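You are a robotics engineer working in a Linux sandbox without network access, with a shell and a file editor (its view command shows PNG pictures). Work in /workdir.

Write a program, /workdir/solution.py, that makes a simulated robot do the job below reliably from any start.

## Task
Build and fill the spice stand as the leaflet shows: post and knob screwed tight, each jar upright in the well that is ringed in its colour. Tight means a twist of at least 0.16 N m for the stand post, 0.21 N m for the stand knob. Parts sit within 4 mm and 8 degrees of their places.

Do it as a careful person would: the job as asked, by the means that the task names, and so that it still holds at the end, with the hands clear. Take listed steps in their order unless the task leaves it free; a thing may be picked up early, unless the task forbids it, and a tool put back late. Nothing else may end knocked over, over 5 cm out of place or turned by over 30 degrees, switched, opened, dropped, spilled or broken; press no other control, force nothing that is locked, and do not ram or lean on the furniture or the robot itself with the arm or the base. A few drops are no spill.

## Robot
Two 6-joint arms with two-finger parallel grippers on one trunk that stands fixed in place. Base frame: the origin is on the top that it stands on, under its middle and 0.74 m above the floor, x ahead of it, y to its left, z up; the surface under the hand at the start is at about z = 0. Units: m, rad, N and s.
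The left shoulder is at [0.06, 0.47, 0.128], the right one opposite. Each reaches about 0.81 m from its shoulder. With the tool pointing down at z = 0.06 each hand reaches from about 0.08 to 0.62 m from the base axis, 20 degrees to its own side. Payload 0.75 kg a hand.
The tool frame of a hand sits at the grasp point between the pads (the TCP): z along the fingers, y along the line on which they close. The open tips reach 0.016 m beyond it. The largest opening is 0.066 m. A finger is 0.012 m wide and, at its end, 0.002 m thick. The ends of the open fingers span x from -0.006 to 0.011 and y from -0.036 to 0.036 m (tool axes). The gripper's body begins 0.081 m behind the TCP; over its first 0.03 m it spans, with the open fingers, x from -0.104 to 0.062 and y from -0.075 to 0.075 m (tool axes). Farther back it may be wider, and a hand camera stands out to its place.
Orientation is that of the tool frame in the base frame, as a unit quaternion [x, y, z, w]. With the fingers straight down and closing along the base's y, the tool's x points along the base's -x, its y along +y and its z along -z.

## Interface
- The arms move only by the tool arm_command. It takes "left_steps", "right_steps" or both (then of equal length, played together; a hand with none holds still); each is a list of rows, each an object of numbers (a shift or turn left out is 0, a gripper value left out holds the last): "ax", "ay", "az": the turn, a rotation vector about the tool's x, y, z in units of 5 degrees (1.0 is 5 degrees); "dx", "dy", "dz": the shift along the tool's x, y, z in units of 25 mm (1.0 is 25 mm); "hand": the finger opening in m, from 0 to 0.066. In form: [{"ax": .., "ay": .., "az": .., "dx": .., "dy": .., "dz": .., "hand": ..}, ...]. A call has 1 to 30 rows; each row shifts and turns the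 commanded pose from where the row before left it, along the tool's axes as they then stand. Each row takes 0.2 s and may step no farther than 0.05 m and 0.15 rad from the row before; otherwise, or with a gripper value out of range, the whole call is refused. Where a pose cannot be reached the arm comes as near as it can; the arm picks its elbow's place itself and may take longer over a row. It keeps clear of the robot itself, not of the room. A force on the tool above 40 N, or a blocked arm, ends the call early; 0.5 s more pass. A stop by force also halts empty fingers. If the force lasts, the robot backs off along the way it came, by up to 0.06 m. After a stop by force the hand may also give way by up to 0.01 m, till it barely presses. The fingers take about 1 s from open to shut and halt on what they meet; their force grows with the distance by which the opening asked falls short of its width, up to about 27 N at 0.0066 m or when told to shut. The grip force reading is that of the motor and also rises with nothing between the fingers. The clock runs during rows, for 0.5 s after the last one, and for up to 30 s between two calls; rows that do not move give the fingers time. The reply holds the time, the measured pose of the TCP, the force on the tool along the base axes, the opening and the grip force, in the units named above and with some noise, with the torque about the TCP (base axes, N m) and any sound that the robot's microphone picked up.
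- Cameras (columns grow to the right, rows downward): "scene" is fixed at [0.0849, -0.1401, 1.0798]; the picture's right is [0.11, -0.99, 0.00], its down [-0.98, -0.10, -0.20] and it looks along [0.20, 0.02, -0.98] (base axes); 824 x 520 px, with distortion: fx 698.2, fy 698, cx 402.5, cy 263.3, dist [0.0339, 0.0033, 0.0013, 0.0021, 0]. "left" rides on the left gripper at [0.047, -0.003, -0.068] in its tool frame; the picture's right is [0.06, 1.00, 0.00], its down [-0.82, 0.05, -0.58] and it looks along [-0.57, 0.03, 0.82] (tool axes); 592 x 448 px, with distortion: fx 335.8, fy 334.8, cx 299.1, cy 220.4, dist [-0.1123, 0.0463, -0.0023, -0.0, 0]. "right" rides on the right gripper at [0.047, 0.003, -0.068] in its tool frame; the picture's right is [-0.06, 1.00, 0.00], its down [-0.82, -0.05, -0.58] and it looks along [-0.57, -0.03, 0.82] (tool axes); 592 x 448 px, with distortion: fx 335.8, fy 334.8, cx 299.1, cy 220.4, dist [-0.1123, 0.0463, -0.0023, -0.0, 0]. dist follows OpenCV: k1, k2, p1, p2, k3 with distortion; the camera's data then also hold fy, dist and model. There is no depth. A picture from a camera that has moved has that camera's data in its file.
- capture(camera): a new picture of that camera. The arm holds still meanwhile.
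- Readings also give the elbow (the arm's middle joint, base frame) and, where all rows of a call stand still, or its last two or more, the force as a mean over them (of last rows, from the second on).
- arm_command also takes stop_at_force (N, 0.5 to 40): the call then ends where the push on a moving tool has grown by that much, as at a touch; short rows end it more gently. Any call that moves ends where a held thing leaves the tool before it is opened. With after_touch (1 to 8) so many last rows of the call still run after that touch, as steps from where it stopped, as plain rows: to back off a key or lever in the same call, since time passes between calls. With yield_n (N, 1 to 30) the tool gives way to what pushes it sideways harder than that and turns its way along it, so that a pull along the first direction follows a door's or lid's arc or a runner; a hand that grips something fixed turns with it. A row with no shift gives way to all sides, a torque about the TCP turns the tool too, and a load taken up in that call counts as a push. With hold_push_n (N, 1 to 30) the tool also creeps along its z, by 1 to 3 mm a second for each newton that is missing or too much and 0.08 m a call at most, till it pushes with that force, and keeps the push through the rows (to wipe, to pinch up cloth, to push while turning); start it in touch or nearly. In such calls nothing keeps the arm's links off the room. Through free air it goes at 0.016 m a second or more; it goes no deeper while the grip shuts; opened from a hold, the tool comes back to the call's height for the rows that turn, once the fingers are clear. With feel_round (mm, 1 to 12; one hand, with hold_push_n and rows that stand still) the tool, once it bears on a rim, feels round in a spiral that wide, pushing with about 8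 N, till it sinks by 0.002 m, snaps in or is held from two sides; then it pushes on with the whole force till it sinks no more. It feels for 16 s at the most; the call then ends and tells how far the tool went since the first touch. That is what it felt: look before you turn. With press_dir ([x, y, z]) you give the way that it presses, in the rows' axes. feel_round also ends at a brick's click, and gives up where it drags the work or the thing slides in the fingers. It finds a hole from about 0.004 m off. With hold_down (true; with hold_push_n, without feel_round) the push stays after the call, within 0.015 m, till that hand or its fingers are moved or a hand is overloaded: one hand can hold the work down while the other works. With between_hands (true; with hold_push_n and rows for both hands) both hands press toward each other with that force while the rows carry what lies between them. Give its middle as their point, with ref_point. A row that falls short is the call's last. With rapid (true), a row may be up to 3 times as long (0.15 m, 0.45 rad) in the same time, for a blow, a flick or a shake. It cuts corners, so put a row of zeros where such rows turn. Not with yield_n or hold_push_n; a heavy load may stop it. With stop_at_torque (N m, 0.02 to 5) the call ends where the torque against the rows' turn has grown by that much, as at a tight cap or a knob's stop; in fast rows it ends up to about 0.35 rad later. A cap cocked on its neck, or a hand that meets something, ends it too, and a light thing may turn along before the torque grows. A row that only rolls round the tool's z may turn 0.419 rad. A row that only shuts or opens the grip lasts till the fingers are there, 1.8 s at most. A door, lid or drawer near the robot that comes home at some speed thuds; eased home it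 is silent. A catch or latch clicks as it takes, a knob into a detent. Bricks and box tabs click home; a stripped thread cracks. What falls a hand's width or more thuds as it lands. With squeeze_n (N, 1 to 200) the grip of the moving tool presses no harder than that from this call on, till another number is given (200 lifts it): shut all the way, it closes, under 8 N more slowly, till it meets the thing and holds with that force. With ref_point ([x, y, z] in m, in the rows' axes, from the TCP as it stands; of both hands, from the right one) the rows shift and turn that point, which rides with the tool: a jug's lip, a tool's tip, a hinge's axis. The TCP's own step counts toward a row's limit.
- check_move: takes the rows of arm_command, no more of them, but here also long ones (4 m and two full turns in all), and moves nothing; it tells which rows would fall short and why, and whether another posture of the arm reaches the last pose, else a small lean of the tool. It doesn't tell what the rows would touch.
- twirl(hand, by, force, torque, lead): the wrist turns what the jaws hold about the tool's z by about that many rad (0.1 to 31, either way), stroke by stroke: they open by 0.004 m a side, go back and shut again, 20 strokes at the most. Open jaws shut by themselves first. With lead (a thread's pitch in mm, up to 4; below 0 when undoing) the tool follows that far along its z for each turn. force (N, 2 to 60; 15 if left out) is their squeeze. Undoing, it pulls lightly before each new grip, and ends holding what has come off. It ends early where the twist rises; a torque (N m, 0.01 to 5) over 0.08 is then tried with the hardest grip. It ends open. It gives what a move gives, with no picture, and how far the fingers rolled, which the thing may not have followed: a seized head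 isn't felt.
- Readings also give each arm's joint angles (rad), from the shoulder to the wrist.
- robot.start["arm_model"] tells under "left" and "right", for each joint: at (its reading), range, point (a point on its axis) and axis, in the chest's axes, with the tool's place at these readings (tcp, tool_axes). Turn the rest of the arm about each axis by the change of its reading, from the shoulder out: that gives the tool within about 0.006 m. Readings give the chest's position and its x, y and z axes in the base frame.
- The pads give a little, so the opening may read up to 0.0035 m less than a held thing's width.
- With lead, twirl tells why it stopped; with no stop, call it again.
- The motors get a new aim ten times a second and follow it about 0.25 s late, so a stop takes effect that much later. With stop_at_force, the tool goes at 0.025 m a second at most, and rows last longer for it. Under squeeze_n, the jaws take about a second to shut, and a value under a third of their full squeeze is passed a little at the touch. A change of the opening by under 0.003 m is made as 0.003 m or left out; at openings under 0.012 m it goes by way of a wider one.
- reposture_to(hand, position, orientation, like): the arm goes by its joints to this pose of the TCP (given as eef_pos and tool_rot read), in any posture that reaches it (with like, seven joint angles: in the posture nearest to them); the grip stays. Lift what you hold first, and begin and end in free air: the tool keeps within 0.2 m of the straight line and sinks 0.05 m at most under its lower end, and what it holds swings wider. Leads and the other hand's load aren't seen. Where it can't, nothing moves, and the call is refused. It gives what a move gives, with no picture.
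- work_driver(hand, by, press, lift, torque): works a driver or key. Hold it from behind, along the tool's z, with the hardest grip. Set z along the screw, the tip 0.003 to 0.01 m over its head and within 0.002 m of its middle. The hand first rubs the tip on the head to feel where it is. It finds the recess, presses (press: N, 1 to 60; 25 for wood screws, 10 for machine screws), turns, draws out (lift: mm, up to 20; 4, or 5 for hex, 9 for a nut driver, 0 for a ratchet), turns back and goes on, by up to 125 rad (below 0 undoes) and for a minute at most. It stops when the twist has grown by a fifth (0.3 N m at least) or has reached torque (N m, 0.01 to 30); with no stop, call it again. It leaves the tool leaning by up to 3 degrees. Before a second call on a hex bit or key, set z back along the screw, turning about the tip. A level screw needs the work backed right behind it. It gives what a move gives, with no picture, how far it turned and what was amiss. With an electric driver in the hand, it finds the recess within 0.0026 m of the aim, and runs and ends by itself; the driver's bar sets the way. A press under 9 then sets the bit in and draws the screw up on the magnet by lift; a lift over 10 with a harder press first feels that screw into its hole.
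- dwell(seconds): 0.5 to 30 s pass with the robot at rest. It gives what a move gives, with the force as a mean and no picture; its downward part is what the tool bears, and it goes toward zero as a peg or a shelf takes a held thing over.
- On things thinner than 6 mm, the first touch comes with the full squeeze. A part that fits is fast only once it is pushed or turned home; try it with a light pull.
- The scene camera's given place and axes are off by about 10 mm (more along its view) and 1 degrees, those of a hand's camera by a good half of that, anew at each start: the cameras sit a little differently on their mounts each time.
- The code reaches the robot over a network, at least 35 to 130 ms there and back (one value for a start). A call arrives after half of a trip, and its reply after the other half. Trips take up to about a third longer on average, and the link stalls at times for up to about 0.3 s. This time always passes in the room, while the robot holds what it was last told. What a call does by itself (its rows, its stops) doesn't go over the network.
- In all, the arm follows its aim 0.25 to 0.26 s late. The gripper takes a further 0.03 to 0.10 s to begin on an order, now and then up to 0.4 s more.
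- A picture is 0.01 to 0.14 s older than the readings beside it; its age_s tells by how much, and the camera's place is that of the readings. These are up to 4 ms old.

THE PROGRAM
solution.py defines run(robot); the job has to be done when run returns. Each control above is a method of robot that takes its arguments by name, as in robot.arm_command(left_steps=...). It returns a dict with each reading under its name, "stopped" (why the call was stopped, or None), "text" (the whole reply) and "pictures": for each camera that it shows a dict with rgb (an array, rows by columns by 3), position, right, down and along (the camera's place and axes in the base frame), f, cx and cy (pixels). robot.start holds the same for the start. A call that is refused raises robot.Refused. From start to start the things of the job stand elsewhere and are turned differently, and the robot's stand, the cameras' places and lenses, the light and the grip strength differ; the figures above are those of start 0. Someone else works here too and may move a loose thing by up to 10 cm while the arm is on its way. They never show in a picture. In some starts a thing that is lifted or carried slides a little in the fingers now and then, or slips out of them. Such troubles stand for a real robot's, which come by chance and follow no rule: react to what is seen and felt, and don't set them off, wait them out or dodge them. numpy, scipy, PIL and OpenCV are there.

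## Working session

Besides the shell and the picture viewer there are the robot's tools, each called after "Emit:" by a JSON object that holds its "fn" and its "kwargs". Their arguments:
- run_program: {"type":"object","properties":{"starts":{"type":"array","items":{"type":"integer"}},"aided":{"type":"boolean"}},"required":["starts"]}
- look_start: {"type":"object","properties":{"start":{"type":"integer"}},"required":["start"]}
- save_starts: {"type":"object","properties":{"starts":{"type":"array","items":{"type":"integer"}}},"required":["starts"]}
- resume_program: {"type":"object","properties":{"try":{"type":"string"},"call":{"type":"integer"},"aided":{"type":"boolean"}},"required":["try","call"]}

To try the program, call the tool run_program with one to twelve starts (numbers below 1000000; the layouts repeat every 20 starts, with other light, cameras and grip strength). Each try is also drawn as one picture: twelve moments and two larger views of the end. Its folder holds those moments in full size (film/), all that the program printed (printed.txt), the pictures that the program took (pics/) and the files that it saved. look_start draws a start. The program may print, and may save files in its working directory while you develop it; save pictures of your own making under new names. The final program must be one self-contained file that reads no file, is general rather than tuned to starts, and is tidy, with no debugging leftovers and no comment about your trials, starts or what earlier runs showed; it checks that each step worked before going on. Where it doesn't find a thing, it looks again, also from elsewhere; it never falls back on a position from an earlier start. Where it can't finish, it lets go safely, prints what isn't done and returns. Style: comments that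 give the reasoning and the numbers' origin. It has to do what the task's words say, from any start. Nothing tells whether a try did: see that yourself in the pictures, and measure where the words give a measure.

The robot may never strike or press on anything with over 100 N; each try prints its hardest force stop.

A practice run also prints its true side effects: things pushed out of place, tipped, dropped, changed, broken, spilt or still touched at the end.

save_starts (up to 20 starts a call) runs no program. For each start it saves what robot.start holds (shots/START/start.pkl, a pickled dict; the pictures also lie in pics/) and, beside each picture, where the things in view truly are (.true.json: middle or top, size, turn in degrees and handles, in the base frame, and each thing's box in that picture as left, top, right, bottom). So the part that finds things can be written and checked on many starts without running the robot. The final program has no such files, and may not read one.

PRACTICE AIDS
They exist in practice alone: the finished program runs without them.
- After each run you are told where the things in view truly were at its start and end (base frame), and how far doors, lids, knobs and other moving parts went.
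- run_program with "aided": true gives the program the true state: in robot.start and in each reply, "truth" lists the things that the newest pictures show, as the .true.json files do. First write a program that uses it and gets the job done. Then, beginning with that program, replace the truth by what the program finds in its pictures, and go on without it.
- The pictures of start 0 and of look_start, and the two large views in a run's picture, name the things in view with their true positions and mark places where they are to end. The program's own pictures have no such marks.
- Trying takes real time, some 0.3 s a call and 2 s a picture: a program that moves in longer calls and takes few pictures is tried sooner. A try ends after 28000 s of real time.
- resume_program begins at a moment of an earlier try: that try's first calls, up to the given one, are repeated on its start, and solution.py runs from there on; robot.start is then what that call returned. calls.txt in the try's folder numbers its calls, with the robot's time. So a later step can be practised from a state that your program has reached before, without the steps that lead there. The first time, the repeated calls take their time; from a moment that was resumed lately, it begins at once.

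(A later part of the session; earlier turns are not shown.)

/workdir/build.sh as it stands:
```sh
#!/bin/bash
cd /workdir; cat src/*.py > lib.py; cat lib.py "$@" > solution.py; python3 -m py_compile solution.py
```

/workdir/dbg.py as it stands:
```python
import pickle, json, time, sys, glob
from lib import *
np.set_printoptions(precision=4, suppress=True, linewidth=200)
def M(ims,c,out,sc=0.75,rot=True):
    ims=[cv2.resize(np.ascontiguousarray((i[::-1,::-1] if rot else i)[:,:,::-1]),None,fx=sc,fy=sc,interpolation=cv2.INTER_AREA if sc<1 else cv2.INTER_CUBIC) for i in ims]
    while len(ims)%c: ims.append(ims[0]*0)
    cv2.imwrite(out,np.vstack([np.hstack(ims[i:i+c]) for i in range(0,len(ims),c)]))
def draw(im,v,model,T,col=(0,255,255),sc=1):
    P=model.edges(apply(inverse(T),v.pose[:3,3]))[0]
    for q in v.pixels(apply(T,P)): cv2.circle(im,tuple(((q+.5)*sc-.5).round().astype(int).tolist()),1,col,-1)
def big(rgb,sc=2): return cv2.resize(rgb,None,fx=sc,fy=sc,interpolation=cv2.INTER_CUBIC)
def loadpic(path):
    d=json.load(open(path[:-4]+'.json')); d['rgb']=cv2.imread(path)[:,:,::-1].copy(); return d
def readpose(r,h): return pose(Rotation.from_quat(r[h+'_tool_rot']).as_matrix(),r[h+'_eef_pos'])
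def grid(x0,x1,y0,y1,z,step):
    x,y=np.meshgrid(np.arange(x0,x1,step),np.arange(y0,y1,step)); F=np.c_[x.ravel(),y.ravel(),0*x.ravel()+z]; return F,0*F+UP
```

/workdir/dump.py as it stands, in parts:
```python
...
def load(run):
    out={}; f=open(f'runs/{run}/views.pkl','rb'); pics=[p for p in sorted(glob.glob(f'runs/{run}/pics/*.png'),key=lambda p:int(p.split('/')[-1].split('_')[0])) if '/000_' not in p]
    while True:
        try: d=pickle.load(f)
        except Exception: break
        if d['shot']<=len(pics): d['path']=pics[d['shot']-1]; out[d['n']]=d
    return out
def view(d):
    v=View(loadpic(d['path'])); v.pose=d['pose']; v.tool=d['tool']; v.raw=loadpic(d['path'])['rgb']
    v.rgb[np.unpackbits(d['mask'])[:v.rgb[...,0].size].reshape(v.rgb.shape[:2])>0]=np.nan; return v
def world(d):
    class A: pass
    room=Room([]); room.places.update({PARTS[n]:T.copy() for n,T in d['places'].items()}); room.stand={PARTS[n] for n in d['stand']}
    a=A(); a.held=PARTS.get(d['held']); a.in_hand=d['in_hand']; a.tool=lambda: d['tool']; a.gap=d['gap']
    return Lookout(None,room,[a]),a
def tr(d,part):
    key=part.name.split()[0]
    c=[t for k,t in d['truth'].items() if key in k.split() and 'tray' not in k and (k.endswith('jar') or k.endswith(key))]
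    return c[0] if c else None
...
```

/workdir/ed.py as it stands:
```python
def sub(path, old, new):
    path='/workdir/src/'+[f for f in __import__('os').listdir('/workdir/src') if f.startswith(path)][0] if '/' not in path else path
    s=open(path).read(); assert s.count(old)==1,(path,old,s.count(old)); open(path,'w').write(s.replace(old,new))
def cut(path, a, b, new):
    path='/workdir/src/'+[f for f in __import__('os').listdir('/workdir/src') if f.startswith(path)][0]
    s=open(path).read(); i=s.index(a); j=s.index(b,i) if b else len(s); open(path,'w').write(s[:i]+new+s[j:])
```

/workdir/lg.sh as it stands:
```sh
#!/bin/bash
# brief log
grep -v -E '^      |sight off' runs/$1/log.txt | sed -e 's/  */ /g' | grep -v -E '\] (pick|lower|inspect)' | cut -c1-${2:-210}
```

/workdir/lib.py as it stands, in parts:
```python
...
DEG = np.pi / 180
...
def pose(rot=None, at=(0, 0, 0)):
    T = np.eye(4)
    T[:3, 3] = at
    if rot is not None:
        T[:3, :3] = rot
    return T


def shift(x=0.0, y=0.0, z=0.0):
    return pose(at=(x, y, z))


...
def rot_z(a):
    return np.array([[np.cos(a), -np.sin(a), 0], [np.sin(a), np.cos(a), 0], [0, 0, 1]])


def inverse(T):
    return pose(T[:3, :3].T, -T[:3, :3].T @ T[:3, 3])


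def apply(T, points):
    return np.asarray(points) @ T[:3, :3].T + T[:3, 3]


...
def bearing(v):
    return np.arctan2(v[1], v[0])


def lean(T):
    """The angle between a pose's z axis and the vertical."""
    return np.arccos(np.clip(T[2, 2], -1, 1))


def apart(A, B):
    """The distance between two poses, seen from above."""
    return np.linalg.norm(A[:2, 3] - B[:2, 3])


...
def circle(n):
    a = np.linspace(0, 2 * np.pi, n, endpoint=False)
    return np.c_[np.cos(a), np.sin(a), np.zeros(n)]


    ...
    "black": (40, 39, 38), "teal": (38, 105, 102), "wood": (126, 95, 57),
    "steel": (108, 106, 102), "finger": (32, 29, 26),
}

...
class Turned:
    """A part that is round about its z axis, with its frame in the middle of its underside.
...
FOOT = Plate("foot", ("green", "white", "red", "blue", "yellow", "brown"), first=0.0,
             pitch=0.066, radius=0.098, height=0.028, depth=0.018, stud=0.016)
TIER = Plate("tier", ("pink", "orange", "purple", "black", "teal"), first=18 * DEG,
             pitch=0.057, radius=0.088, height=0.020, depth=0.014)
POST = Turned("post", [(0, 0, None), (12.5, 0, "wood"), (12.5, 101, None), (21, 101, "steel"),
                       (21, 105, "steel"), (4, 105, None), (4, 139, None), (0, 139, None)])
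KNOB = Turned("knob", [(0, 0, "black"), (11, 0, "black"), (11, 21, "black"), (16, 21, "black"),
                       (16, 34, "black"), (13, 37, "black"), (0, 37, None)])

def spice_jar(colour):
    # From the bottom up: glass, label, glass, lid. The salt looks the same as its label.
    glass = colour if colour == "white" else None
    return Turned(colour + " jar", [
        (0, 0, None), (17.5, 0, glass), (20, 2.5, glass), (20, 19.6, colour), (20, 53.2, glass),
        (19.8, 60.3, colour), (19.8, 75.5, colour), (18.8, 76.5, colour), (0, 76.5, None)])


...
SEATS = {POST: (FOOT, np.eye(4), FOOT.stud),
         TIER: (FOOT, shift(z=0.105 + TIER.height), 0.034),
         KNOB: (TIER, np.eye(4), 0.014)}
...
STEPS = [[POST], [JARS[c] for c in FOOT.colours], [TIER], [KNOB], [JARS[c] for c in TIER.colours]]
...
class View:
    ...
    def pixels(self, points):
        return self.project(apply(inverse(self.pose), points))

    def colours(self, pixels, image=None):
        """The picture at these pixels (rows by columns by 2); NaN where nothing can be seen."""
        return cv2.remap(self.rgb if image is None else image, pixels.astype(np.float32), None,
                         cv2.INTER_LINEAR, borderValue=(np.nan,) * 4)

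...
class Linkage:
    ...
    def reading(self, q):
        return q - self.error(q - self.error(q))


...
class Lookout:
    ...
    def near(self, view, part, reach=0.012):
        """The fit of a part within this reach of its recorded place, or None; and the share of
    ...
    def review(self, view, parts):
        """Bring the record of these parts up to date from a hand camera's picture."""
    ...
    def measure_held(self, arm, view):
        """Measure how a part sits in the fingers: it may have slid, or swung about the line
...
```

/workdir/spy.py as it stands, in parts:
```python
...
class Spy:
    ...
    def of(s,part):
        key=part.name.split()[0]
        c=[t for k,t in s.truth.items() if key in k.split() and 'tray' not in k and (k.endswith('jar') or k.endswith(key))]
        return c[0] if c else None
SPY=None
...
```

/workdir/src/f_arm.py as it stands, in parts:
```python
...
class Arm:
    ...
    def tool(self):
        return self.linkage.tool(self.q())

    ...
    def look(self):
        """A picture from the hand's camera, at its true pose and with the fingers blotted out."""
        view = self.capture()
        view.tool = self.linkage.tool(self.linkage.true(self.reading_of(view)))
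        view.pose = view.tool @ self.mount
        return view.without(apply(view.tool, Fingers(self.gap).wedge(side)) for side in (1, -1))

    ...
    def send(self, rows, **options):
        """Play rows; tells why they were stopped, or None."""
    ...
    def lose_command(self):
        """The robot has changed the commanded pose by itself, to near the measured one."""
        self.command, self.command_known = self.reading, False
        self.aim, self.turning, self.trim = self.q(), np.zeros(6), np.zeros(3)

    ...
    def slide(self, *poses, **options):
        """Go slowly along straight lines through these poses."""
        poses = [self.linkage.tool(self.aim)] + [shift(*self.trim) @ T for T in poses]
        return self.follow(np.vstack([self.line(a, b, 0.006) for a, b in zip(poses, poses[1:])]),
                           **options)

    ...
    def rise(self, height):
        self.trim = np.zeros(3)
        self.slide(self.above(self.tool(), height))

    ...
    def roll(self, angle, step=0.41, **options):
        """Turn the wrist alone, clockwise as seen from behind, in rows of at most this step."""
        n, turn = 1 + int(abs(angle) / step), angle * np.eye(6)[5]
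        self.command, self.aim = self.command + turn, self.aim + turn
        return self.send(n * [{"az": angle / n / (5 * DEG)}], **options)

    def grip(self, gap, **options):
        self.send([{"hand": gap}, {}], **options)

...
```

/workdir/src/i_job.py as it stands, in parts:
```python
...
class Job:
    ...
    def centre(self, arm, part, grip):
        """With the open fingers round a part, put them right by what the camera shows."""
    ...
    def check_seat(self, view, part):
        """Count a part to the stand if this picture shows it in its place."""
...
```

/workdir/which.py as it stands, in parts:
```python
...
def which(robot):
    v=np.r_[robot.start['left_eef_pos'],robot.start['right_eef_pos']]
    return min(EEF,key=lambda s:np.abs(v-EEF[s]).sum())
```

View /workdir/v.png

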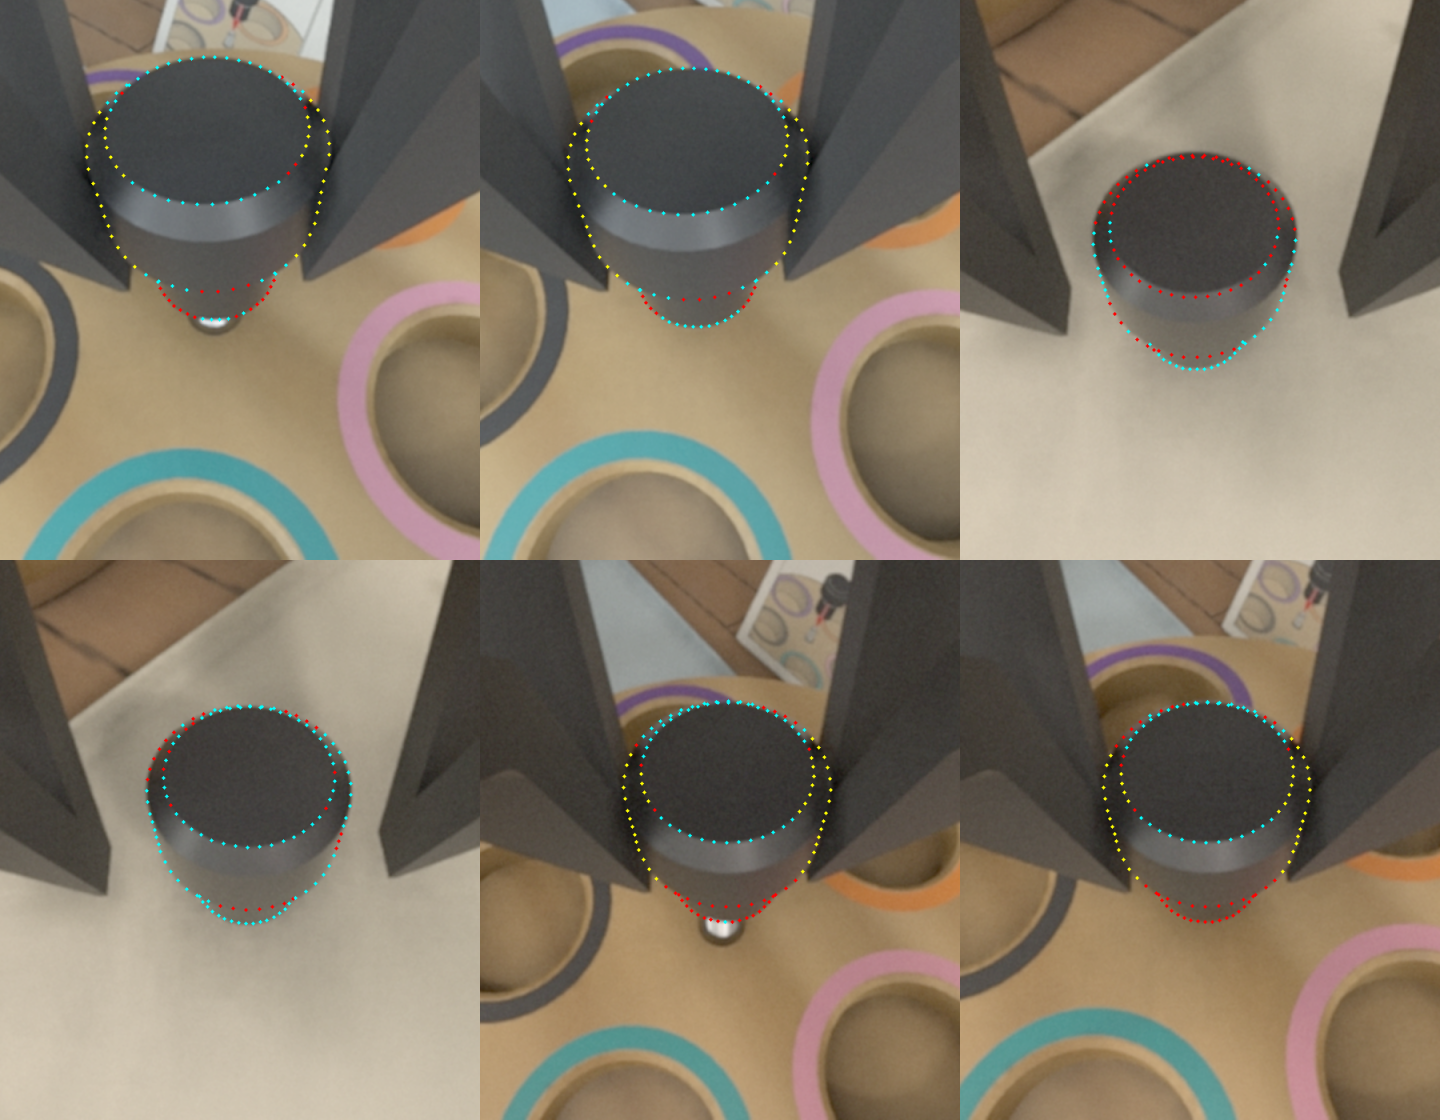

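```bash
cd /workdir && cat > t20.py <<'E'
from dump import *
import pickle
S=[]
for run in ('017_start0','017_start4','017_start7','017_start16'):
    D=load(run)
    ns=[n for n in D if D[n]['held']=='knob'][::5]
    for n in ns[:5]:
        d=D[n]; v=view(d)
        F=d['places']['foot']; w=np.nanmedian(v.colours(v.pixels(apply(d['places']['tier'],0.022*circle(24)))[None]),axis=(0,1))
        T=v.tool@d['in_hand']; eye=apply(inverse(T),v.pose[:3,3]); o=rot_z(bearing(eye))
        pts=[o@np.array(p) for p in ((.011,0,.002),(.008,.0075,.003),(.016,0,.024),(.012,.0105,.024),(.016,0,.030),(0,0,.037))]
        print(run,n,v.colours(v.pixels(apply(T,pts))[None])[0].round().astype(int).tolist(),w.round())
E
python3 t20.py
```

```text
017_start0 551 [[42, 41, 37], [60, 49, 42], [38, 37, 34], [48, 42, 37], [38, 37, 35], [23, 26, 26]] [125. 102.  65.]
017_start0 584 [[42, 40, 36], [61, 50, 40], [39, 36, 34], [51, 42, 36], [37, 35, 33], [24, 26, 26]] [120.  97.  62.]
017_start0 619 [[44, 41, 37], [55, 44, 38], [39, 38, 35], [50, 43, 38], [39, 37, 34], [24, 26, 27]] [122.  98.  62.]
017_start0 631 [[188, 193, 197], [95, 80, 55], [42, 39, 35], [-9223372036854775808, -9223372036854775808, -9223372036854775808], [40, 39, 35], [24, 25, 26]] [115.  92.  59.]
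017_start0 654 [[64, 66, 61], [93, 94, 85], [60, 61, 59], [-9223372036854775808, -9223372036854775808, -9223372036854775808], [58, 59, 57], [27, 29, 30]] [nan nan nan]
017_start4 465 [[41, 36, 29], [43, 34, 29], [35, 31, 27], [39, 31, 27], [33, 29, 25], [23, 23, 24]] [116.  91.  58.]
017_start4 479 [[43, 37, 30], [58, 47, 34], [42, 36, 28], [100, 77, 50], [38, 34, 29], [21, 22, 22]] [122.  94.  61.]
017_start4 525 [[45, 37, 29], [61, 49, 34], [45, 38, 30], [90, 71, 50], [40, 34, 28], [21, 21, 22]] [118.  91.  59.]
017_start4 536 [[48, 40, 31], [59, 51, 39], [48, 40, 30], [-9223372036854775808, -9223372036854775808, -9223372036854775808], [43, 37, 30], [22, 23, 24]] [122.  95.  62.]
017_start4 547 [[51, 43, 33], [66, 55, 41], [51, 43, 33], [-9223372036854775808, -9223372036854775808, -9223372036854775808], [47, 41, 32], [24, 25, 25]] [125.  96.  63.]
017_start7 320 [[47, 42, 34], [56, 44, 36], [44, 38, 32], [56, 47, 37], [42, 38, 34], [30, 30, 29]] [144. 108.  64.]
017_start7 353 [[48, 41, 33], [51, 41, 29], [42, 39, 32], [53, 41, 33], [42, 39, 32], [28, 28, 25]] [126.  96.  62.]
017_start7 365 [[46, 39, 29], [53, 41, 30], [46, 40, 33], [56, 45, 36], [44, 39, 34], [30, 30, 26]] [119.  92.  65.]
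017_start16 599 [[48, 39, 29], [75, 55, 35], [45, 38, 30], [76, 56, 37], [43, 36, 29], [23, 20, 18]] [115.  84.  51.]
017_start16 618 [[144, 132, 110], [138, 126, 106], [61, 53, 46], [106, 96, 79], [58, 51, 44], [23, 22, 20]] [nan nan nan]
017_start16 651 [[69, 50, 29], [61, 44, 26], [45, 38, 29], [59, 43, 32], [42, 35, 28], [24, 22, 21]] [103.  74.  40.]/workdir/t20.py:12: RuntimeWarning: invalid value encountered in cast
  print(run,n,v.colours(v.pixels(apply(T,pts))[None])[0].round().astype(int).tolist(),w.round())
/workdir/t20.py:9: RuntimeWarning: All-NaN slice encountered
  F=d['places']['foot']; w=np.nanmedian(v.colours(v.pixels(apply(d['places']['tier'],0.022*circle(24)))[None]),axis=(0,1))
```

```bash
cd /workdir && python3 - <<'E'
from ed import *
sub('b_','''"finger": (32, 29, 26),''','''"finger": (32, 29, 26),
    "gloss": (54, 45, 36),  # The knob's black sides, which mirror the wood round them.''')
cut('b_','KNOB = Turned(','\n\ndef spice_jar','''KNOB = Turned("knob", [(0, 0, "black"), (11, 0, "gloss"), (11, 21, "black"), (16, 21, "gloss"),
                       (16, 34, "black"), (13, 37, "black"), (0, 37, None)])
''')
E
./build.sh spy.py; cat > t20.py <<'E'
from dump import *
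for run in ('017_start0','017_start4','017_start7','017_start16'):
    D=load(run); R=[];N=[]
    for n in [n for n in D if D[n]['held']=='knob'][:40]:
        d=D[n]; v=view(d); lo,a=world(d); t=tr(d,KNOB); a.in_hand=pose(np.diag([-1,1,-1.]),(0,0,0.025))
        try:
            f=lo.measure_held(a,v); T=f.pose; R.append((f.share,f.hits,lean(T)/DEG-t['tilt'],*(apply(T,(0,0,.0185))-t['centre'])*1000))
        except Trouble as e: print(n,e)
    for n in [n for n in D if D[n]['held'] is None and D[n]['side'] and 'knob' in D[n]['places']]:
        d=D[n]; T=d['places']['knob']
        if apart(T,d['tool'])>0.06: continue
        v=view(d); lo,a=world(d); t=tr(d,KNOB); f,sh=lo.near(v,KNOB)
        if f: T=f.pose; N.append((f.share,f.hits,lean(T)/DEG-t['tilt'],*(apply(T,(0,0,.0185))-t['centre'])*1000))
        elif sh>.3: print('near',n,sh)
    for X in (R,N): print(run,len(X)); print(np.percentile(X,[0,50,100],axis=0).round(2))
E
python3 t20.py
```

```text
017_start0 38
[[ 0.84 77.   -0.51 -4.48 -2.91 -0.55]
 [ 0.88 82.    0.05 -0.89 -2.35  0.1 ]
 [ 0.91 87.    0.53 -0.07 -1.29  0.71]]
017_start0 46
[[  0.65  39.     0.04  -4.82  -3.3   -4.09]
 [  0.85 120.     0.24  -1.5   -2.46  -0.61]
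 [  0.91 140.     0.75  -0.82  -1.17   0.62]]
017_start4 35
[[ 0.56 47.   -7.59  2.36 -3.52 -0.61]
 [ 0.91 83.    0.12  5.9  -1.42 -0.12]
 [ 0.96 89.    0.49  6.6  -0.93  2.88]]
017_start4 71
[[  0.73  36.     0.04   4.04  -3.38  -1.57]
 [  0.89 124.     0.14   5.75  -1.77  -0.16]
 [  0.96 142.     0.93   6.26  -0.68   0.52]]
017_start7 12
[[ 0.83 83.   -0.6  -2.02 -2.68 -0.6 ]
 [ 0.89 89.5   0.08  1.4  -2.09 -0.22]
 [ 0.94 97.    0.42  1.91 -1.    0.27]]
017_start7 35
[[  0.73  50.     0.13  -2.41  -2.36  -2.33]
 [  0.85 105.     0.27   1.53  -2.2   -0.27]
 [  0.94 139.     0.56   1.91  -1.06   0.07]]
017_start16 11
[[ 0.64 67.   -0.69  1.45  2.24 -0.98]
 [ 0.82 84.   -0.25  1.66  2.77 -0.52]
 [ 0.88 91.    0.24  4.43  3.06 -0.16]]
017_start16 19
[[  0.56  50.     0.05   1.65   1.83  -3.39]
 [  0.7  105.     0.24   2.58   2.45  -0.79]
 [  0.83 124.     0.56   4.89   3.    -0.02]]
```

```bash
cd /workdir && cat > x7.py <<'E'

VAR={0:(5,0),7:(10,0),5:(200,0),4:(200,6),16:(10,4),1:(200,-1)}
def tighten(self,arm,part,grip):
    sq,push=VAR[which(SPY)]
    def st(tag):
        r=arm.reply; s=arm.side
        print(f'   {tag} t{SPY.t:.0f} roll {arm.reading[5]:.3f} lag {arm.command[5]-arm.reading[5]:.3f} gap {arm.gap} F',r[s+'_contact_force'],'M',r[s+'_ft_torque'],'at',(arm.tool()[:3,3]*1000).round(1),r['stopped'] or '')
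    def tru():
        print('   TRUE',*[(p.name,SPY.of(p)['centre'],SPY.of(p)['yaw'],SPY.of(p)['tilt']) for p in (FOOT,TIER,part) if SPY.of(p)])
    for stroke in range(12):
        arm.grip(0.0,squeeze_n=sq); st('grip')
        opt={}
        if push>0:
            arm.slide(shift(z=-push/1000)@arm.linkage.tool(arm.aim)); st('push')
        if push<0: opt=dict(hold_push_n=6)
        stopped=None
        while arm.command[5]<2.79 and not stopped:
            stopped=arm.roll(min(1.62,2.8-arm.command[5]),stop_at_torque=0.1,**opt); st('turn')
            if opt and not stopped: arm.lose_command()
            if opt and arm.reading[5]>2.75: break
        if stopped:
            arm.look(); tru()
            arm.grip(0.0,squeeze_n=200); st('hard')
            for i in range(40):
                if arm.command[5]>2.85: break
                arm.roll(0.03); arm.send([{},{},{}]); st('step')
                if abs(arm.reply[arm.side+'_ft_torque'][2])>0.45: break
        done=abs(arm.reply[arm.side+'_ft_torque'][2])>0.3
        arm.grip(grip.wide); st('open')
        if done:
            arm.rise(0.03)
            self.check_seat(arm.look(), part); tru(); return
        arm.roll(-2.8-arm.command[5]); st('back')
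        self.lookout.review(arm.look(), [SEATS[part][0]]); tru()
        self.centre(arm, part, grip)
        print('   centred',(1000*(inverse(arm.tool())@self.places[part]@inverse(grip.in_hand))[:3,3]).round(1))
    raise SystemError
Job.tighten=tighten
STEPS[:]=[[POST],[TIER],[KNOB]]
E
./build.sh spy.py which.py x7.py
```

```text
(no output)
```

Emit:
{"fn": "run_program", "kwargs": {"starts": [0,7,5,4,16,1], "aided": true}}

```text
start 0: the program ran to its end; ended at 504 s after 354 calls; force stops 0; side effects: none; picture: runs/019_start0/film.png
truly, at the start (base frame, m): spice stand foot middle [0.332, -0.112, 0.022], turned -86.0 degrees; spice tier middle [0.34, -0.457, 0.014], turned -69.0 degrees; green oregano jar middle [0.322, 0.128, 0.042], turned -6.0 degrees; white sea salt jar middle [0.247, 0.2, 0.042], turned 1.0 degrees; red paprika jar middle [0.397, 0.056, 0.042], turned 8.0 degrees; blue thyme jar middle [0.322, 0.272, 0.042], turned 15.0 degrees; yellow mustard jar middle [0.397, 0.2, 0.042], turned -6.0 degrees; brown cumin jar middle [0.247, 0.056, 0.042], turned 1.0 degrees; orange cayenne jar middle [0.247, 0.272, 0.042], turned 8.0 degrees; purple sage jar middle [0.322, 0.056, 0.042], turned 15.0 degrees; black allspice jar middle [0.247, 0.128, 0.042], turned -6.0 degrees; teal parsley jar middle [0.397, 0.272, 0.042], turned 1.0 degrees; pink ginger jar middle [0.322, 0.2, 0.042], turned 8.0 degrees; stand post middle [0.404, -0.321, 0.074], turned -94.0 degrees; stand knob middle [0.294, -0.314, 0.023], turned -94.0 degrees; pale blue jar tray middle [0.322, 0.164, 0.006], turned -90.0 degrees
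truly, at the end (base frame, m): spice stand foot middle [0.327, -0.11, 0.022], turned -103.0 degrees; spice tier middle [0.327, -0.109, 0.143], turned -104.0 degrees; green oregano jar middle [0.322, 0.128, 0.042], turned -6.0 degrees; white sea salt jar middle [0.247, 0.2, 0.042], turned 1.0 degrees; red paprika jar middle [0.397, 0.056, 0.042], turned 8.0 degrees; blue thyme jar middle [0.322, 0.272, 0.042], turned 15.0 degrees; yellow mustard jar middle [0.397, 0.2, 0.042], turned -6.0 degrees; brown cumin jar middle [0.247, 0.056, 0.042], turned 1.0 degrees; orange cayenne jar middle [0.247, 0.272, 0.042], turned 8.0 degrees; purple sage jar middle [0.322, 0.056, 0.042], turned 15.0 degrees; black allspice jar middle [0.247, 0.128, 0.042], turned -6.0 degrees; teal parsley jar middle [0.397, 0.272, 0.042], turned 1.0 degrees; pink ginger jar middle [0.322, 0.2, 0.042], turned 8.0 degrees; stand post middle [0.327, -0.11, 0.098], turned -80.0 degrees; stand knob middle [0.327, -0.11, 0.172], turned -121.0 degrees; cream parts tray middle [0.342, -0.417, 0.01], turned -94.0 degrees

start 7: the program ran to its end; ended at 562 s after 408 calls; force stops 0; side effects: none; picture: runs/019_start7/film.png
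truly, at the start (base frame, m): spice stand foot middle [0.332, -0.112, 0.022], turned -86.0 degrees; spice tier middle [0.338, -0.443, 0.014], turned -59.0 degrees; green oregano jar middle [0.334, 0.129, 0.042], turned -6.0 degrees; white sea salt jar middle [0.259, 0.201, 0.042], turned 1.0 degrees; red paprika jar middle [0.409, 0.057, 0.042], turned 8.0 degrees; blue thyme jar middle [0.334, 0.273, 0.042], turned 15.0 degrees; yellow mustard jar middle [0.409, 0.201, 0.042], turned -6.0 degrees; brown cumin jar middle [0.259, 0.057, 0.042], turned 1.0 degrees; orange cayenne jar middle [0.259, 0.273, 0.042], turned 8.0 degrees; purple sage jar middle [0.334, 0.057, 0.042], turned 15.0 degrees; black allspice jar middle [0.259, 0.129, 0.042], turned -6.0 degrees; teal parsley jar middle [0.409, 0.273, 0.042], turned 1.0 degrees; pink ginger jar middle [0.334, 0.201, 0.042], turned 8.0 degrees; stand post middle [0.377, -0.298, 0.074], turned -84.0 degrees; spice leaflet middle [0.603, -0.048, 0.133], turned -88.0 degrees; pale blue jar tray middle [0.334, 0.165, 0.006], turned -90.0 degrees
truly, at the end (base frame, m): spice stand foot middle [0.339, -0.124, 0.022], turned -91.0 degrees; spice tier middle [0.339, -0.124, 0.143], turned -92.0 degrees; green oregano jar middle [0.334, 0.129, 0.042], turned -6.0 degrees; white sea salt jar middle [0.259, 0.201, 0.042], turned 1.0 degrees; red paprika jar middle [0.409, 0.057, 0.042], turned 8.0 degrees; blue thyme jar middle [0.334, 0.273, 0.042], turned 15.0 degrees; yellow mustard jar middle [0.409, 0.201, 0.042], turned -6.0 degrees; brown cumin jar middle [0.259, 0.057, 0.042], turned 1.0 degrees; orange cayenne jar middle [0.259, 0.273, 0.042], turned 8.0 degrees; purple sage jar middle [0.334, 0.057, 0.042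], turned 15.0 degrees; black allspice jar middle [0.259, 0.129, 0.042], turned -6.0 degrees; teal parsley jar middle [0.409, 0.273, 0.042], turned 1.0 degrees; pink ginger jar middle [0.334, 0.201, 0.042], turned 8.0 degrees; stand post middle [0.339, -0.124, 0.098], turned -74.0 degrees; stand knob middle [0.339, -0.124, 0.172], turned -98.0 degrees; cream parts tray middle [0.334, -0.404, 0.01], turned -84.0 degrees

start 5: the program ran to its end; ended at 505 s after 359 calls; force stops 0; side effects: none; picture: runs/019_start5/film.png
truly, at the start (base frame, m): spice stand foot middle [0.332, -0.112, 0.022], turned -86.0 degrees; spice tier middle [0.333, -0.449, 0.014], turned -70.0 degrees; green oregano jar middle [0.33, 0.139, 0.042], turned -4.0 degrees; white sea salt jar middle [0.253, 0.209, 0.042], turned 3.0 degrees; red paprika jar middle [0.408, 0.07, 0.042], turned 10.0 degrees; blue thyme jar middle [0.325, 0.283, 0.042], turned 17.0 degrees; yellow mustard jar middle [0.403, 0.214, 0.042], turned -4.0 degrees; brown cumin jar middle [0.258, 0.065, 0.042], turned 3.0 degrees; orange cayenne jar middle [0.25, 0.281, 0.042], turned 10.0 degrees; purple sage jar middle [0.333, 0.067, 0.042], turned 17.0 degrees; black allspice jar middle [0.255, 0.137, 0.042], turned -4.0 degrees; teal parsley jar middle [0.4, 0.286, 0.042], turned 3.0 degrees; pink ginger jar middle [0.328, 0.211, 0.042], turned 10.0 degrees; stand post middle [0.399, -0.314, 0.074], turned -95.0 degrees; stand knob middle [0.29, -0.305, 0.023], turned -95.0 degrees; spice leaflet middle [0.604, -0.095, 0.133], turned -86.0 degrees
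truly, at the end (base frame, m): spice stand foot middle [0.331, -0.114, 0.022], turned -87.0 degrees; spice tier middle [0.331, -0.113, 0.143], turned -87.0 degrees; green oregano jar middle [0.33, 0.139, 0.042], turned -4.0 degrees; white sea salt jar middle [0.253, 0.209, 0.042], turned 3.0 degrees; red paprika jar middle [0.408, 0.07, 0.042], turned 10.0 degrees; blue thyme jar middle [0.325, 0.283, 0.042], turned 17.0 degrees; yellow mustard jar middle [0.403, 0.214, 0.042], turned -4.0 degrees; brown cumin jar middle [0.258, 0.065, 0.042], turned 3.0 degrees; orange cayenne jar middle [0.25, 0.281, 0.042], turned 10.0 degrees; purple sage jar middle [0.333, 0.067, 0.042], turned 17.0 degrees; black allspice jar middle [0.255, 0.137, 0.042], turned -4.0 degrees; teal parsley jar middle [0.4, 0.286, 0.042], turned 3.0 degrees; pink ginger jar middle [0.328, 0.211, 0.042], turned 10.0 degrees; stand post middle [0.331, -0.114, 0.098], turned -64.0 degrees; stand knob middle [0.331, -0.114, 0.172], turned -111.0 degrees; cream parts tray middle [0.336, -0.409, 0.01], turned -95.0 degrees

start 4: the program ran to its end; ended at 538 s after 401 calls; force stops 0; side effects: none; picture: runs/019_start4/film.png
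truly, at the start (base frame, m): spice stand foot middle [0.332, -0.062, 0.022], turned -86.0 degrees; spice tier middle [0.33, -0.396, 0.014], turned -63.0 degrees; green oregano jar middle [0.34, 0.226, 0.042], turned -4.0 degrees; white sea salt jar middle [0.262, 0.295, 0.042], turned 3.0 degrees; red paprika jar middle [0.418, 0.158, 0.042], turned 10.0 degrees; blue thyme jar middle [0.334, 0.37, 0.042], turned 17.0 degrees; yellow mustard jar middle [0.412, 0.302, 0.042], turned -4.0 degrees; brown cumin jar middle [0.268, 0.151, 0.042], turned 3.0 degrees; orange cayenne jar middle [0.259, 0.367, 0.042], turned 10.0 degrees; purple sage jar middle [0.343, 0.155, 0.042], turned 17.0 degrees; black allspice jar middle [0.265, 0.223, 0.042], turned -4.0 degrees; teal parsley jar middle [0.408, 0.374, 0.042], turned 3.0 degrees; pink ginger jar middle [0.337, 0.298, 0.042], turned 10.0 degrees; stand post middle [0.38, -0.254, 0.074], turned -88.0 degrees; stand knob middle [0.27, -0.258, 0.023], turned -88.0 degrees; cream parts tray middle [0.329, -0.356, 0.01], turned -88.0 degrees
truly, at the end (base frame, m): spice stand foot middle [0.318, -0.07, 0.022], turned -91.0 degrees; spice tier middle [0.318, -0.07, 0.143], turned 142.0 degrees; green oregano jar middle [0.34, 0.226, 0.042], turned -4.0 degrees; white sea salt jar middle [0.262, 0.295, 0.042], turned 3.0 degrees; red paprika jar middle [0.418, 0.158, 0.042], turned 10.0 degrees; blue thyme jar middle [0.334, 0.37, 0.042], turned 17.0 degrees; yellow mustard jar middle [0.412, 0.302, 0.042], turned -4.0 degrees; brown cumin jar middle [0.268, 0.151, 0.042], turned 3.0 degrees; orange cayenne jar middle [0.259, 0.367, 0.042], turned 10.0 degrees; purple sage jar middle [0.343, 0.155, 0.042], turned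 17.0 degrees; black allspice jar middle [0.265, 0.223, 0.042], turned -4.0 degrees; teal parsley jar middle [0.408, 0.374, 0.042], turned 3.0 degrees; pink ginger jar middle [0.337, 0.298, 0.042], turned 10.0 degrees; stand post middle [0.318, -0.07, 0.098], turned -64.0 degrees; stand knob middle [0.318, -0.07, 0.172], turned -99.0 degrees; cream parts tray middle [0.329, -0.356, 0.01], turned -88.0 degrees

start 16: the program ran to its end; ended at 586 s after 410 calls; force stops 0; side effects: none; picture: runs/019_start16/film.png
truly, at the start (base frame, m): spice stand foot middle [0.332, -0.012, 0.022], turned -86.0 degrees; spice tier middle [0.354, -0.366, 0.014], turned -64.0 degrees; green oregano jar middle [0.337, 0.267, 0.042], turned -6.0 degrees; white sea salt jar middle [0.262, 0.339, 0.042], turned 1.0 degrees; red paprika jar middle [0.412, 0.196, 0.042], turned 8.0 degrees; blue thyme jar middle [0.336, 0.411, 0.042], turned 15.0 degrees; yellow mustard jar middle [0.412, 0.34, 0.042], turned -6.0 degrees; brown cumin jar middle [0.262, 0.195, 0.042], turned 1.0 degrees; orange cayenne jar middle [0.261, 0.411, 0.042], turned 8.0 degrees; purple sage jar middle [0.337, 0.195, 0.042], turned 15.0 degrees; black allspice jar middle [0.262, 0.267, 0.042], turned -6.0 degrees; teal parsley jar middle [0.411, 0.412, 0.042], turned 1.0 degrees; pink ginger jar middle [0.337, 0.339, 0.042], turned 8.0 degrees; stand post middle [0.407, -0.225, 0.074], turned -89.0 degrees; stand knob middle [0.297, -0.227, 0.023], turned -89.0 degrees; pale blue jar tray middle [0.337, 0.303, 0.006], turned -90.0 degrees
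truly, at the end (base frame, m): spice stand foot middle [0.33, -0.012, 0.022], turned -86.0 degrees; spice tier middle [0.33, -0.012, 0.143], turned -86.0 degrees; green oregano jar middle [0.337, 0.267, 0.042], turned -6.0 degrees; white sea salt jar middle [0.262, 0.339, 0.042], turned 1.0 degrees; red paprika jar middle [0.412, 0.196, 0.042], turned 8.0 degrees; blue thyme jar middle [0.336, 0.411, 0.042], turned 15.0 degrees; yellow mustard jar middle [0.412, 0.34, 0.042], turned -6.0 degrees; brown cumin jar middle [0.262, 0.195, 0.042], turned 1.0 degrees; orange cayenne jar middle [0.261, 0.411, 0.042], turned 8.0 degrees; purple sage jar middle [0.337, 0.195, 0.042], turned 15.0 degrees; black allspice jar middle [0.262, 0.267, 0.042], turned -6.0 degrees; teal parsley jar middle [0.411, 0.412, 0.042], turned 1.0 degrees; pink ginger jar middle [0.337, 0.339, 0.042], turned 8.0 degrees; stand post middle [0.33, -0.012, 0.098], turned -75.0 degrees; stand knob middle [0.33, -0.012, 0.172], turned -115.0 degrees; cream parts tray middle [0.354, -0.326, 0.01], turned -89.0 degrees

start 1: the program ran to its end; ended at 892 s after 735 calls; force stops 0; side effects: none; picture: runs/019_start1/film.png
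truly, at the start (base frame, m): spice stand foot middle [0.332, -0.112, 0.022], turned -86.0 degrees; spice tier middle [0.335, -0.466, 0.014], turned -58.0 degrees; green oregano jar middle [0.33, 0.132, 0.042], turned -7.0 degrees; white sea salt jar middle [0.256, 0.206, 0.042], turned 0.0 degrees; red paprika jar middle [0.404, 0.059, 0.042], turned 7.0 degrees; blue thyme jar middle [0.333, 0.276, 0.042], turned 14.0 degrees; yellow mustard jar middle [0.406, 0.203, 0.042], turned -7.0 degrees; brown cumin jar middle [0.254, 0.062, 0.042], turned 0.0 degrees; orange cayenne jar middle [0.258, 0.278, 0.042], turned 7.0 degrees; purple sage jar middle [0.329, 0.06, 0.042], turned 14.0 degrees; black allspice jar middle [0.255, 0.134, 0.042], turned -7.0 degrees; teal parsley jar middle [0.408, 0.275, 0.042], turned 0.0 degrees; pink ginger jar middle [0.331, 0.204, 0.042], turned 7.0 degrees; stand post middle [0.373, -0.32, 0.074], turned -83.0 degrees; stand knob middle [0.264, -0.333, 0.023], turned -83.0 degrees; pale blue jar tray middle [0.331, 0.168, 0.006], turned -91.0 degrees
truly, at the end (base frame, m): spice stand foot middle [0.33, -0.113, 0.022], turned -90.0 degrees; spice tier middle [0.329, -0.112, 0.143], turned -90.0 degrees; green oregano jar middle [0.33, 0.132, 0.042], turned -7.0 degrees; white sea salt jar middle [0.256, 0.206, 0.042], turned 0.0 degrees; red paprika jar middle [0.404, 0.059, 0.042], turned 7.0 degrees; blue thyme jar middle [0.333, 0.276, 0.042], turned 14.0 degrees; yellow mustard jar middle [0.406, 0.203, 0.042], turned -7.0 degrees; brown cumin jar middle [0.254, 0.062, 0.042], turned 0.0 degrees; orange cayenne jar middle [0.258, 0.278, 0.042], turned 7.0 degrees; purple sage jar middle [0.329, 0.06, 0.042], turned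 14.0 degrees; black allspice jar middle [0.255, 0.134, 0.042], turned -7.0 degrees; teal parsley jar middle [0.408, 0.275, 0.042], turned 0.0 degrees; pink ginger jar middle [0.331, 0.204, 0.042], turned 7.0 degrees; stand post middle [0.33, -0.113, 0.098], turned -56.0 degrees; stand knob middle [0.33, -0.113, 0.172], turned -84.0 degrees; cream parts tray middle [0.331, -0.426, 0.01], turned -83.0 degrees
```

```bash
cd /workdir && ./lg.sh 019_start5 170 | grep -v -E 'stopped: the twist|^ (back|open)' | cut -c1-150 | awk '/install tier/{exit}1'
```

```text
[0 t0 cpu0] calibrate
 calib [9, 9] 1.6 err [4 1 0] tilt 0.0/0 yaw -86.0/-86.0 [array([ 1.3, -0.1, 0.1, -2.5, 0.4, 2.6]), array([ 0.5, -0.1, 0.1, -0.4, -2.5, -0.3])] 0.9
[52 t109 cpu15] install post
[91 t156 cpu17] tighten right post tilt0
 grip t158 roll -0.148 lag -0.001 gap 0.0387 F [1.7, 2.9, 8.4] M [-0.03, 0.11, 0.02] at [ 336.1 -112.1 138.9] 
 turn t160 roll 1.459 lag 0.012 gap 0.0385 F [-0.8, 2.3, 1.6] M [0.15, -0.08, -0.02] at [ 335.4 -110.2 138.1] 
 turn t161 roll 2.787 lag 0.013 gap 0.0385 F [4.0, 3.3, -0.7] M [-0.1, -0.29, 0.03] at [ 336.4 -110.3 137.5] 
 TRUE ('foot', [0.332, -0.112, 0.022], -86.0, 0) ('tier', [0.333, -0.449, 0.014], -70.0, 0) ('post', [0.332, -0.112, 0.102], 128.0, 0)
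 centred [0.6 0.1 0.6]
 grip t174 roll -2.775 lag 0.003 gap 0.0403 F [3.8, 1.3, 8.6] M [-0.16, 0.09, 0.03] at [ 336.7 -110.9 140.5] 
 turn t176 roll -1.166 lag 0.014 gap 0.0403 F [0.4, -0.6, 3.0] M [-0.12, -0.01, 0.08] at [ 336.7 -111.5 139.9] 
 turn t177 roll 0.452 lag 0.016 gap 0.0403 F [2.4, 3.2, 4.9] M [-0.32, -0.19, 0.09] at [ 336.4 -111.3 139.9] 
 turn t179 roll 2.073 lag 0.015 gap 0.0403 F [2.8, 2.0, 3.0] M [-0.29, 0.21, 0.08] at [ 336.1 -110.9 139.3] 
 turn t180 roll 2.789 lag 0.011 gap 0.0403 F [2.7, 2.2, 6.4] M [-0.15, 0.0, 0.07] at [ 336.7 -110.9 139.3] 
 TRUE ('foot', [0.332, -0.112, 0.022], -86.0, 0) ('tier', [0.333, -0.449, 0.014], -70.0, 0) ('post', [0.332, -0.112, 0.101], 171.0, 0)
 centred [0.1 0.2 0.5]
 grip t189 roll -2.793 lag 0.002 gap 0.0405 F [-0.2, -1.3, 4.9] M [-0.03, -0.09, -0.02] at [ 336.6 -110.8 139.5] 
 turn t191 roll -1.185 lag 0.014 gap 0.0405 F [0.6, -2.0, 4.5] M [-0.15, 0.12, 0.04] at [ 336.9 -111.3 139.5] 
 turn t192 roll 0.431 lag 0.018 gap 0.0405 F [1.2, 1.1, 4.9] M [-0.14, 0.14, -0.02] at [ 336.1 -111.3 138.5] 
 turn t194 roll 2.051 lag 0.018 gap 0.0403 F [2.9, 2.9, 9.9] M [-0.33, 0.27, 0.04] at [ 336.5 -110.8 138.5] 
 turn t195 roll 2.782 lag 0.018 gap 0.0403 F [3.5, 0.2, 6.5] M [-0.04, 0.27, 0.02] at [ 336.7 -110.5 138.5] 
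 TRUE ('foot', [0.332, -0.112, 0.022], -86.0, 0) ('tier', [0.333, -0.449, 0.014], -70.0, 0) ('post', [0.332, -0.112, 0.1], -148.0, 0)
 centred [ 1. -0.2 0.2]
 grip t202 roll -2.803 lag 0.003 gap 0.0405 F [-1.6, -2.7, 0.8] M [-0.06, -0.13, -0.04] at [ 336. -110.8 137.3] 
 turn t204 roll -1.197 lag 0.017 gap 0.0405 F [2.2, -0.8, 1.3] M [-0.21, 0.31, 0.03] at [ 336.4 -111. 137.3] 
 turn t205 roll 0.422 lag 0.018 gap 0.0405 F [2.6, 1.3, 0.2] M [0.1, 0.2, 0.03] at [ 336.5 -110.8 137.6] 
 turn t207 roll 2.042 lag 0.018 gap 0.0405 F [1.7, -1.8, 0.9] M [-0.01, 0.13, 0.04] at [ 336.5 -111.1 136.4] 
 turn t208 roll 2.780 lag 0.020 gap 0.0405 F [2.0, -1.0, 1.8] M [0.12, 0.38, 0.05] at [ 336.4 -111. 136.4] 
 TRUE ('foot', [0.332, -0.112, 0.022], -86.0, 0) ('tier', [0.333, -0.449, 0.014], -70.0, 0) ('post', [0.332, -0.112, 0.099], -107.0, 0)
 centred [-0.1 -0.5 0.3]
 grip t243 roll -2.829 lag 0.009 gap 0.0405 F [-0.3, 1.1, 4.6] M [0.03, -0.05, 0.02] at [ 336.6 -110.7 136.6] 
 turn t245 roll -1.227 lag 0.027 gap 0.0405 F [-2.2, -3.4, 1.2] M [-0.1, 0.11, 0.03] at [ 336.6 -111.1 136.7] 
 turn t246 roll 0.394 lag 0.026 gap 0.0405 F [-0.7, -1.5, 0.4] M [0.06, -0.03, 0.05] at [ 336.4 -110.9 136.7] 
 turn t248 roll 2.018 lag 0.022 gap 0.0405 F [1.6, -0.2, 1.8] M [-0.22, 0.41, 0.01] at [ 336.4 -110.9 135.8] 
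 call 159 arm_command t249 ['stopped in row 2 (right hand): the torque grew by the amount asked; the commanded pose is now the measured one']
 turn t249 roll 2.541 lag 0.000 gap 0.0403 F [-1.8, -0.7, 0.1] M [0.15, -0.05, -0.24] at [ 336.6 -111. 135.8] stopped in row 2 (right hand): the torqu
 TRUE ('foot', [0.332, -0.112, 0.022], -86.0, 0) ('tier', [0.333, -0.449, 0.014], -70.0, 0) ('post', [0.332, -0.112, 0.098], -54.0, 0)
 hard t250 roll 2.534 lag 0.007 gap 0.0403 F [-1.0, -0.5, -1.7] M [0.12, -0.02, -0.24] at [ 336.6 -111. 135.8] 
 step t252 roll 2.536 lag 0.035 gap 0.0403 F [-0.6, -1.8, -1.3] M [0.11, -0.08, 0.06] at [ 336.5 -111.2 136.1] 
 step t254 roll 2.553 lag 0.048 gap 0.0403 F [-0.3, -2.4, -0.9] M [0.12, -0.02, 0.28] at [ 336.5 -111.2 136.1] 
 step t256 roll 2.583 lag 0.048 gap 0.0403 F [-1.1, -0.2, -3.6] M [0.13, -0.16, 0.31] at [ 336.5 -111.2 135.2] 
 step t258 roll 2.613 lag 0.048 gap 0.0403 F [-1.1, -2.2, -3.2] M [0.13, -0.15, 0.31] at [ 336.7 -110.9 135.8] 
 step t260 roll 2.642 lag 0.049 gap 0.0403 F [2.3, 2.5, 2.5] M [-0.17, 0.07, 0.26] at [ 336.5 -111.2 135.2] 
 step t262 roll 2.672 lag 0.049 gap 0.0405 F [-2.7, -3.8, -3.1] M [0.12, -0.1, 0.32] at [ 336.7 -110.9 135.8] 
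 step t264 roll 2.702 lag 0.049 gap 0.0405 F [-3.3, -4.1, -5.7] M [0.12, -0.18, 0.29] at [ 336.5 -111.2 135.8] 
 step t266 roll 2.726 lag 0.055 gap 0.0405 F [1.6, 0.5, 3.1] M [-0.12, 0.12, 0.45] at [ 336.7 -110.9 135.8] 
 step t268 roll 2.744 lag 0.067 gap 0.0405 F [0.8, 0.0, 1.5] M [-0.17, 0.07, 0.61] at [ 336.5 -110.5 135.8] 
 SEATED post ([0.332, -0.112, 0.098], 0) ([0.332, -0.112, 0.022], -86.0)
 TRUE ('foot', [0.332, -0.112, 0.022], -86.0, 0) ('tier', [0.333, -0.449, 0.014], -70.0, 0) ('post', [0.332, -0.112, 0.098], -64.0, 0)
```

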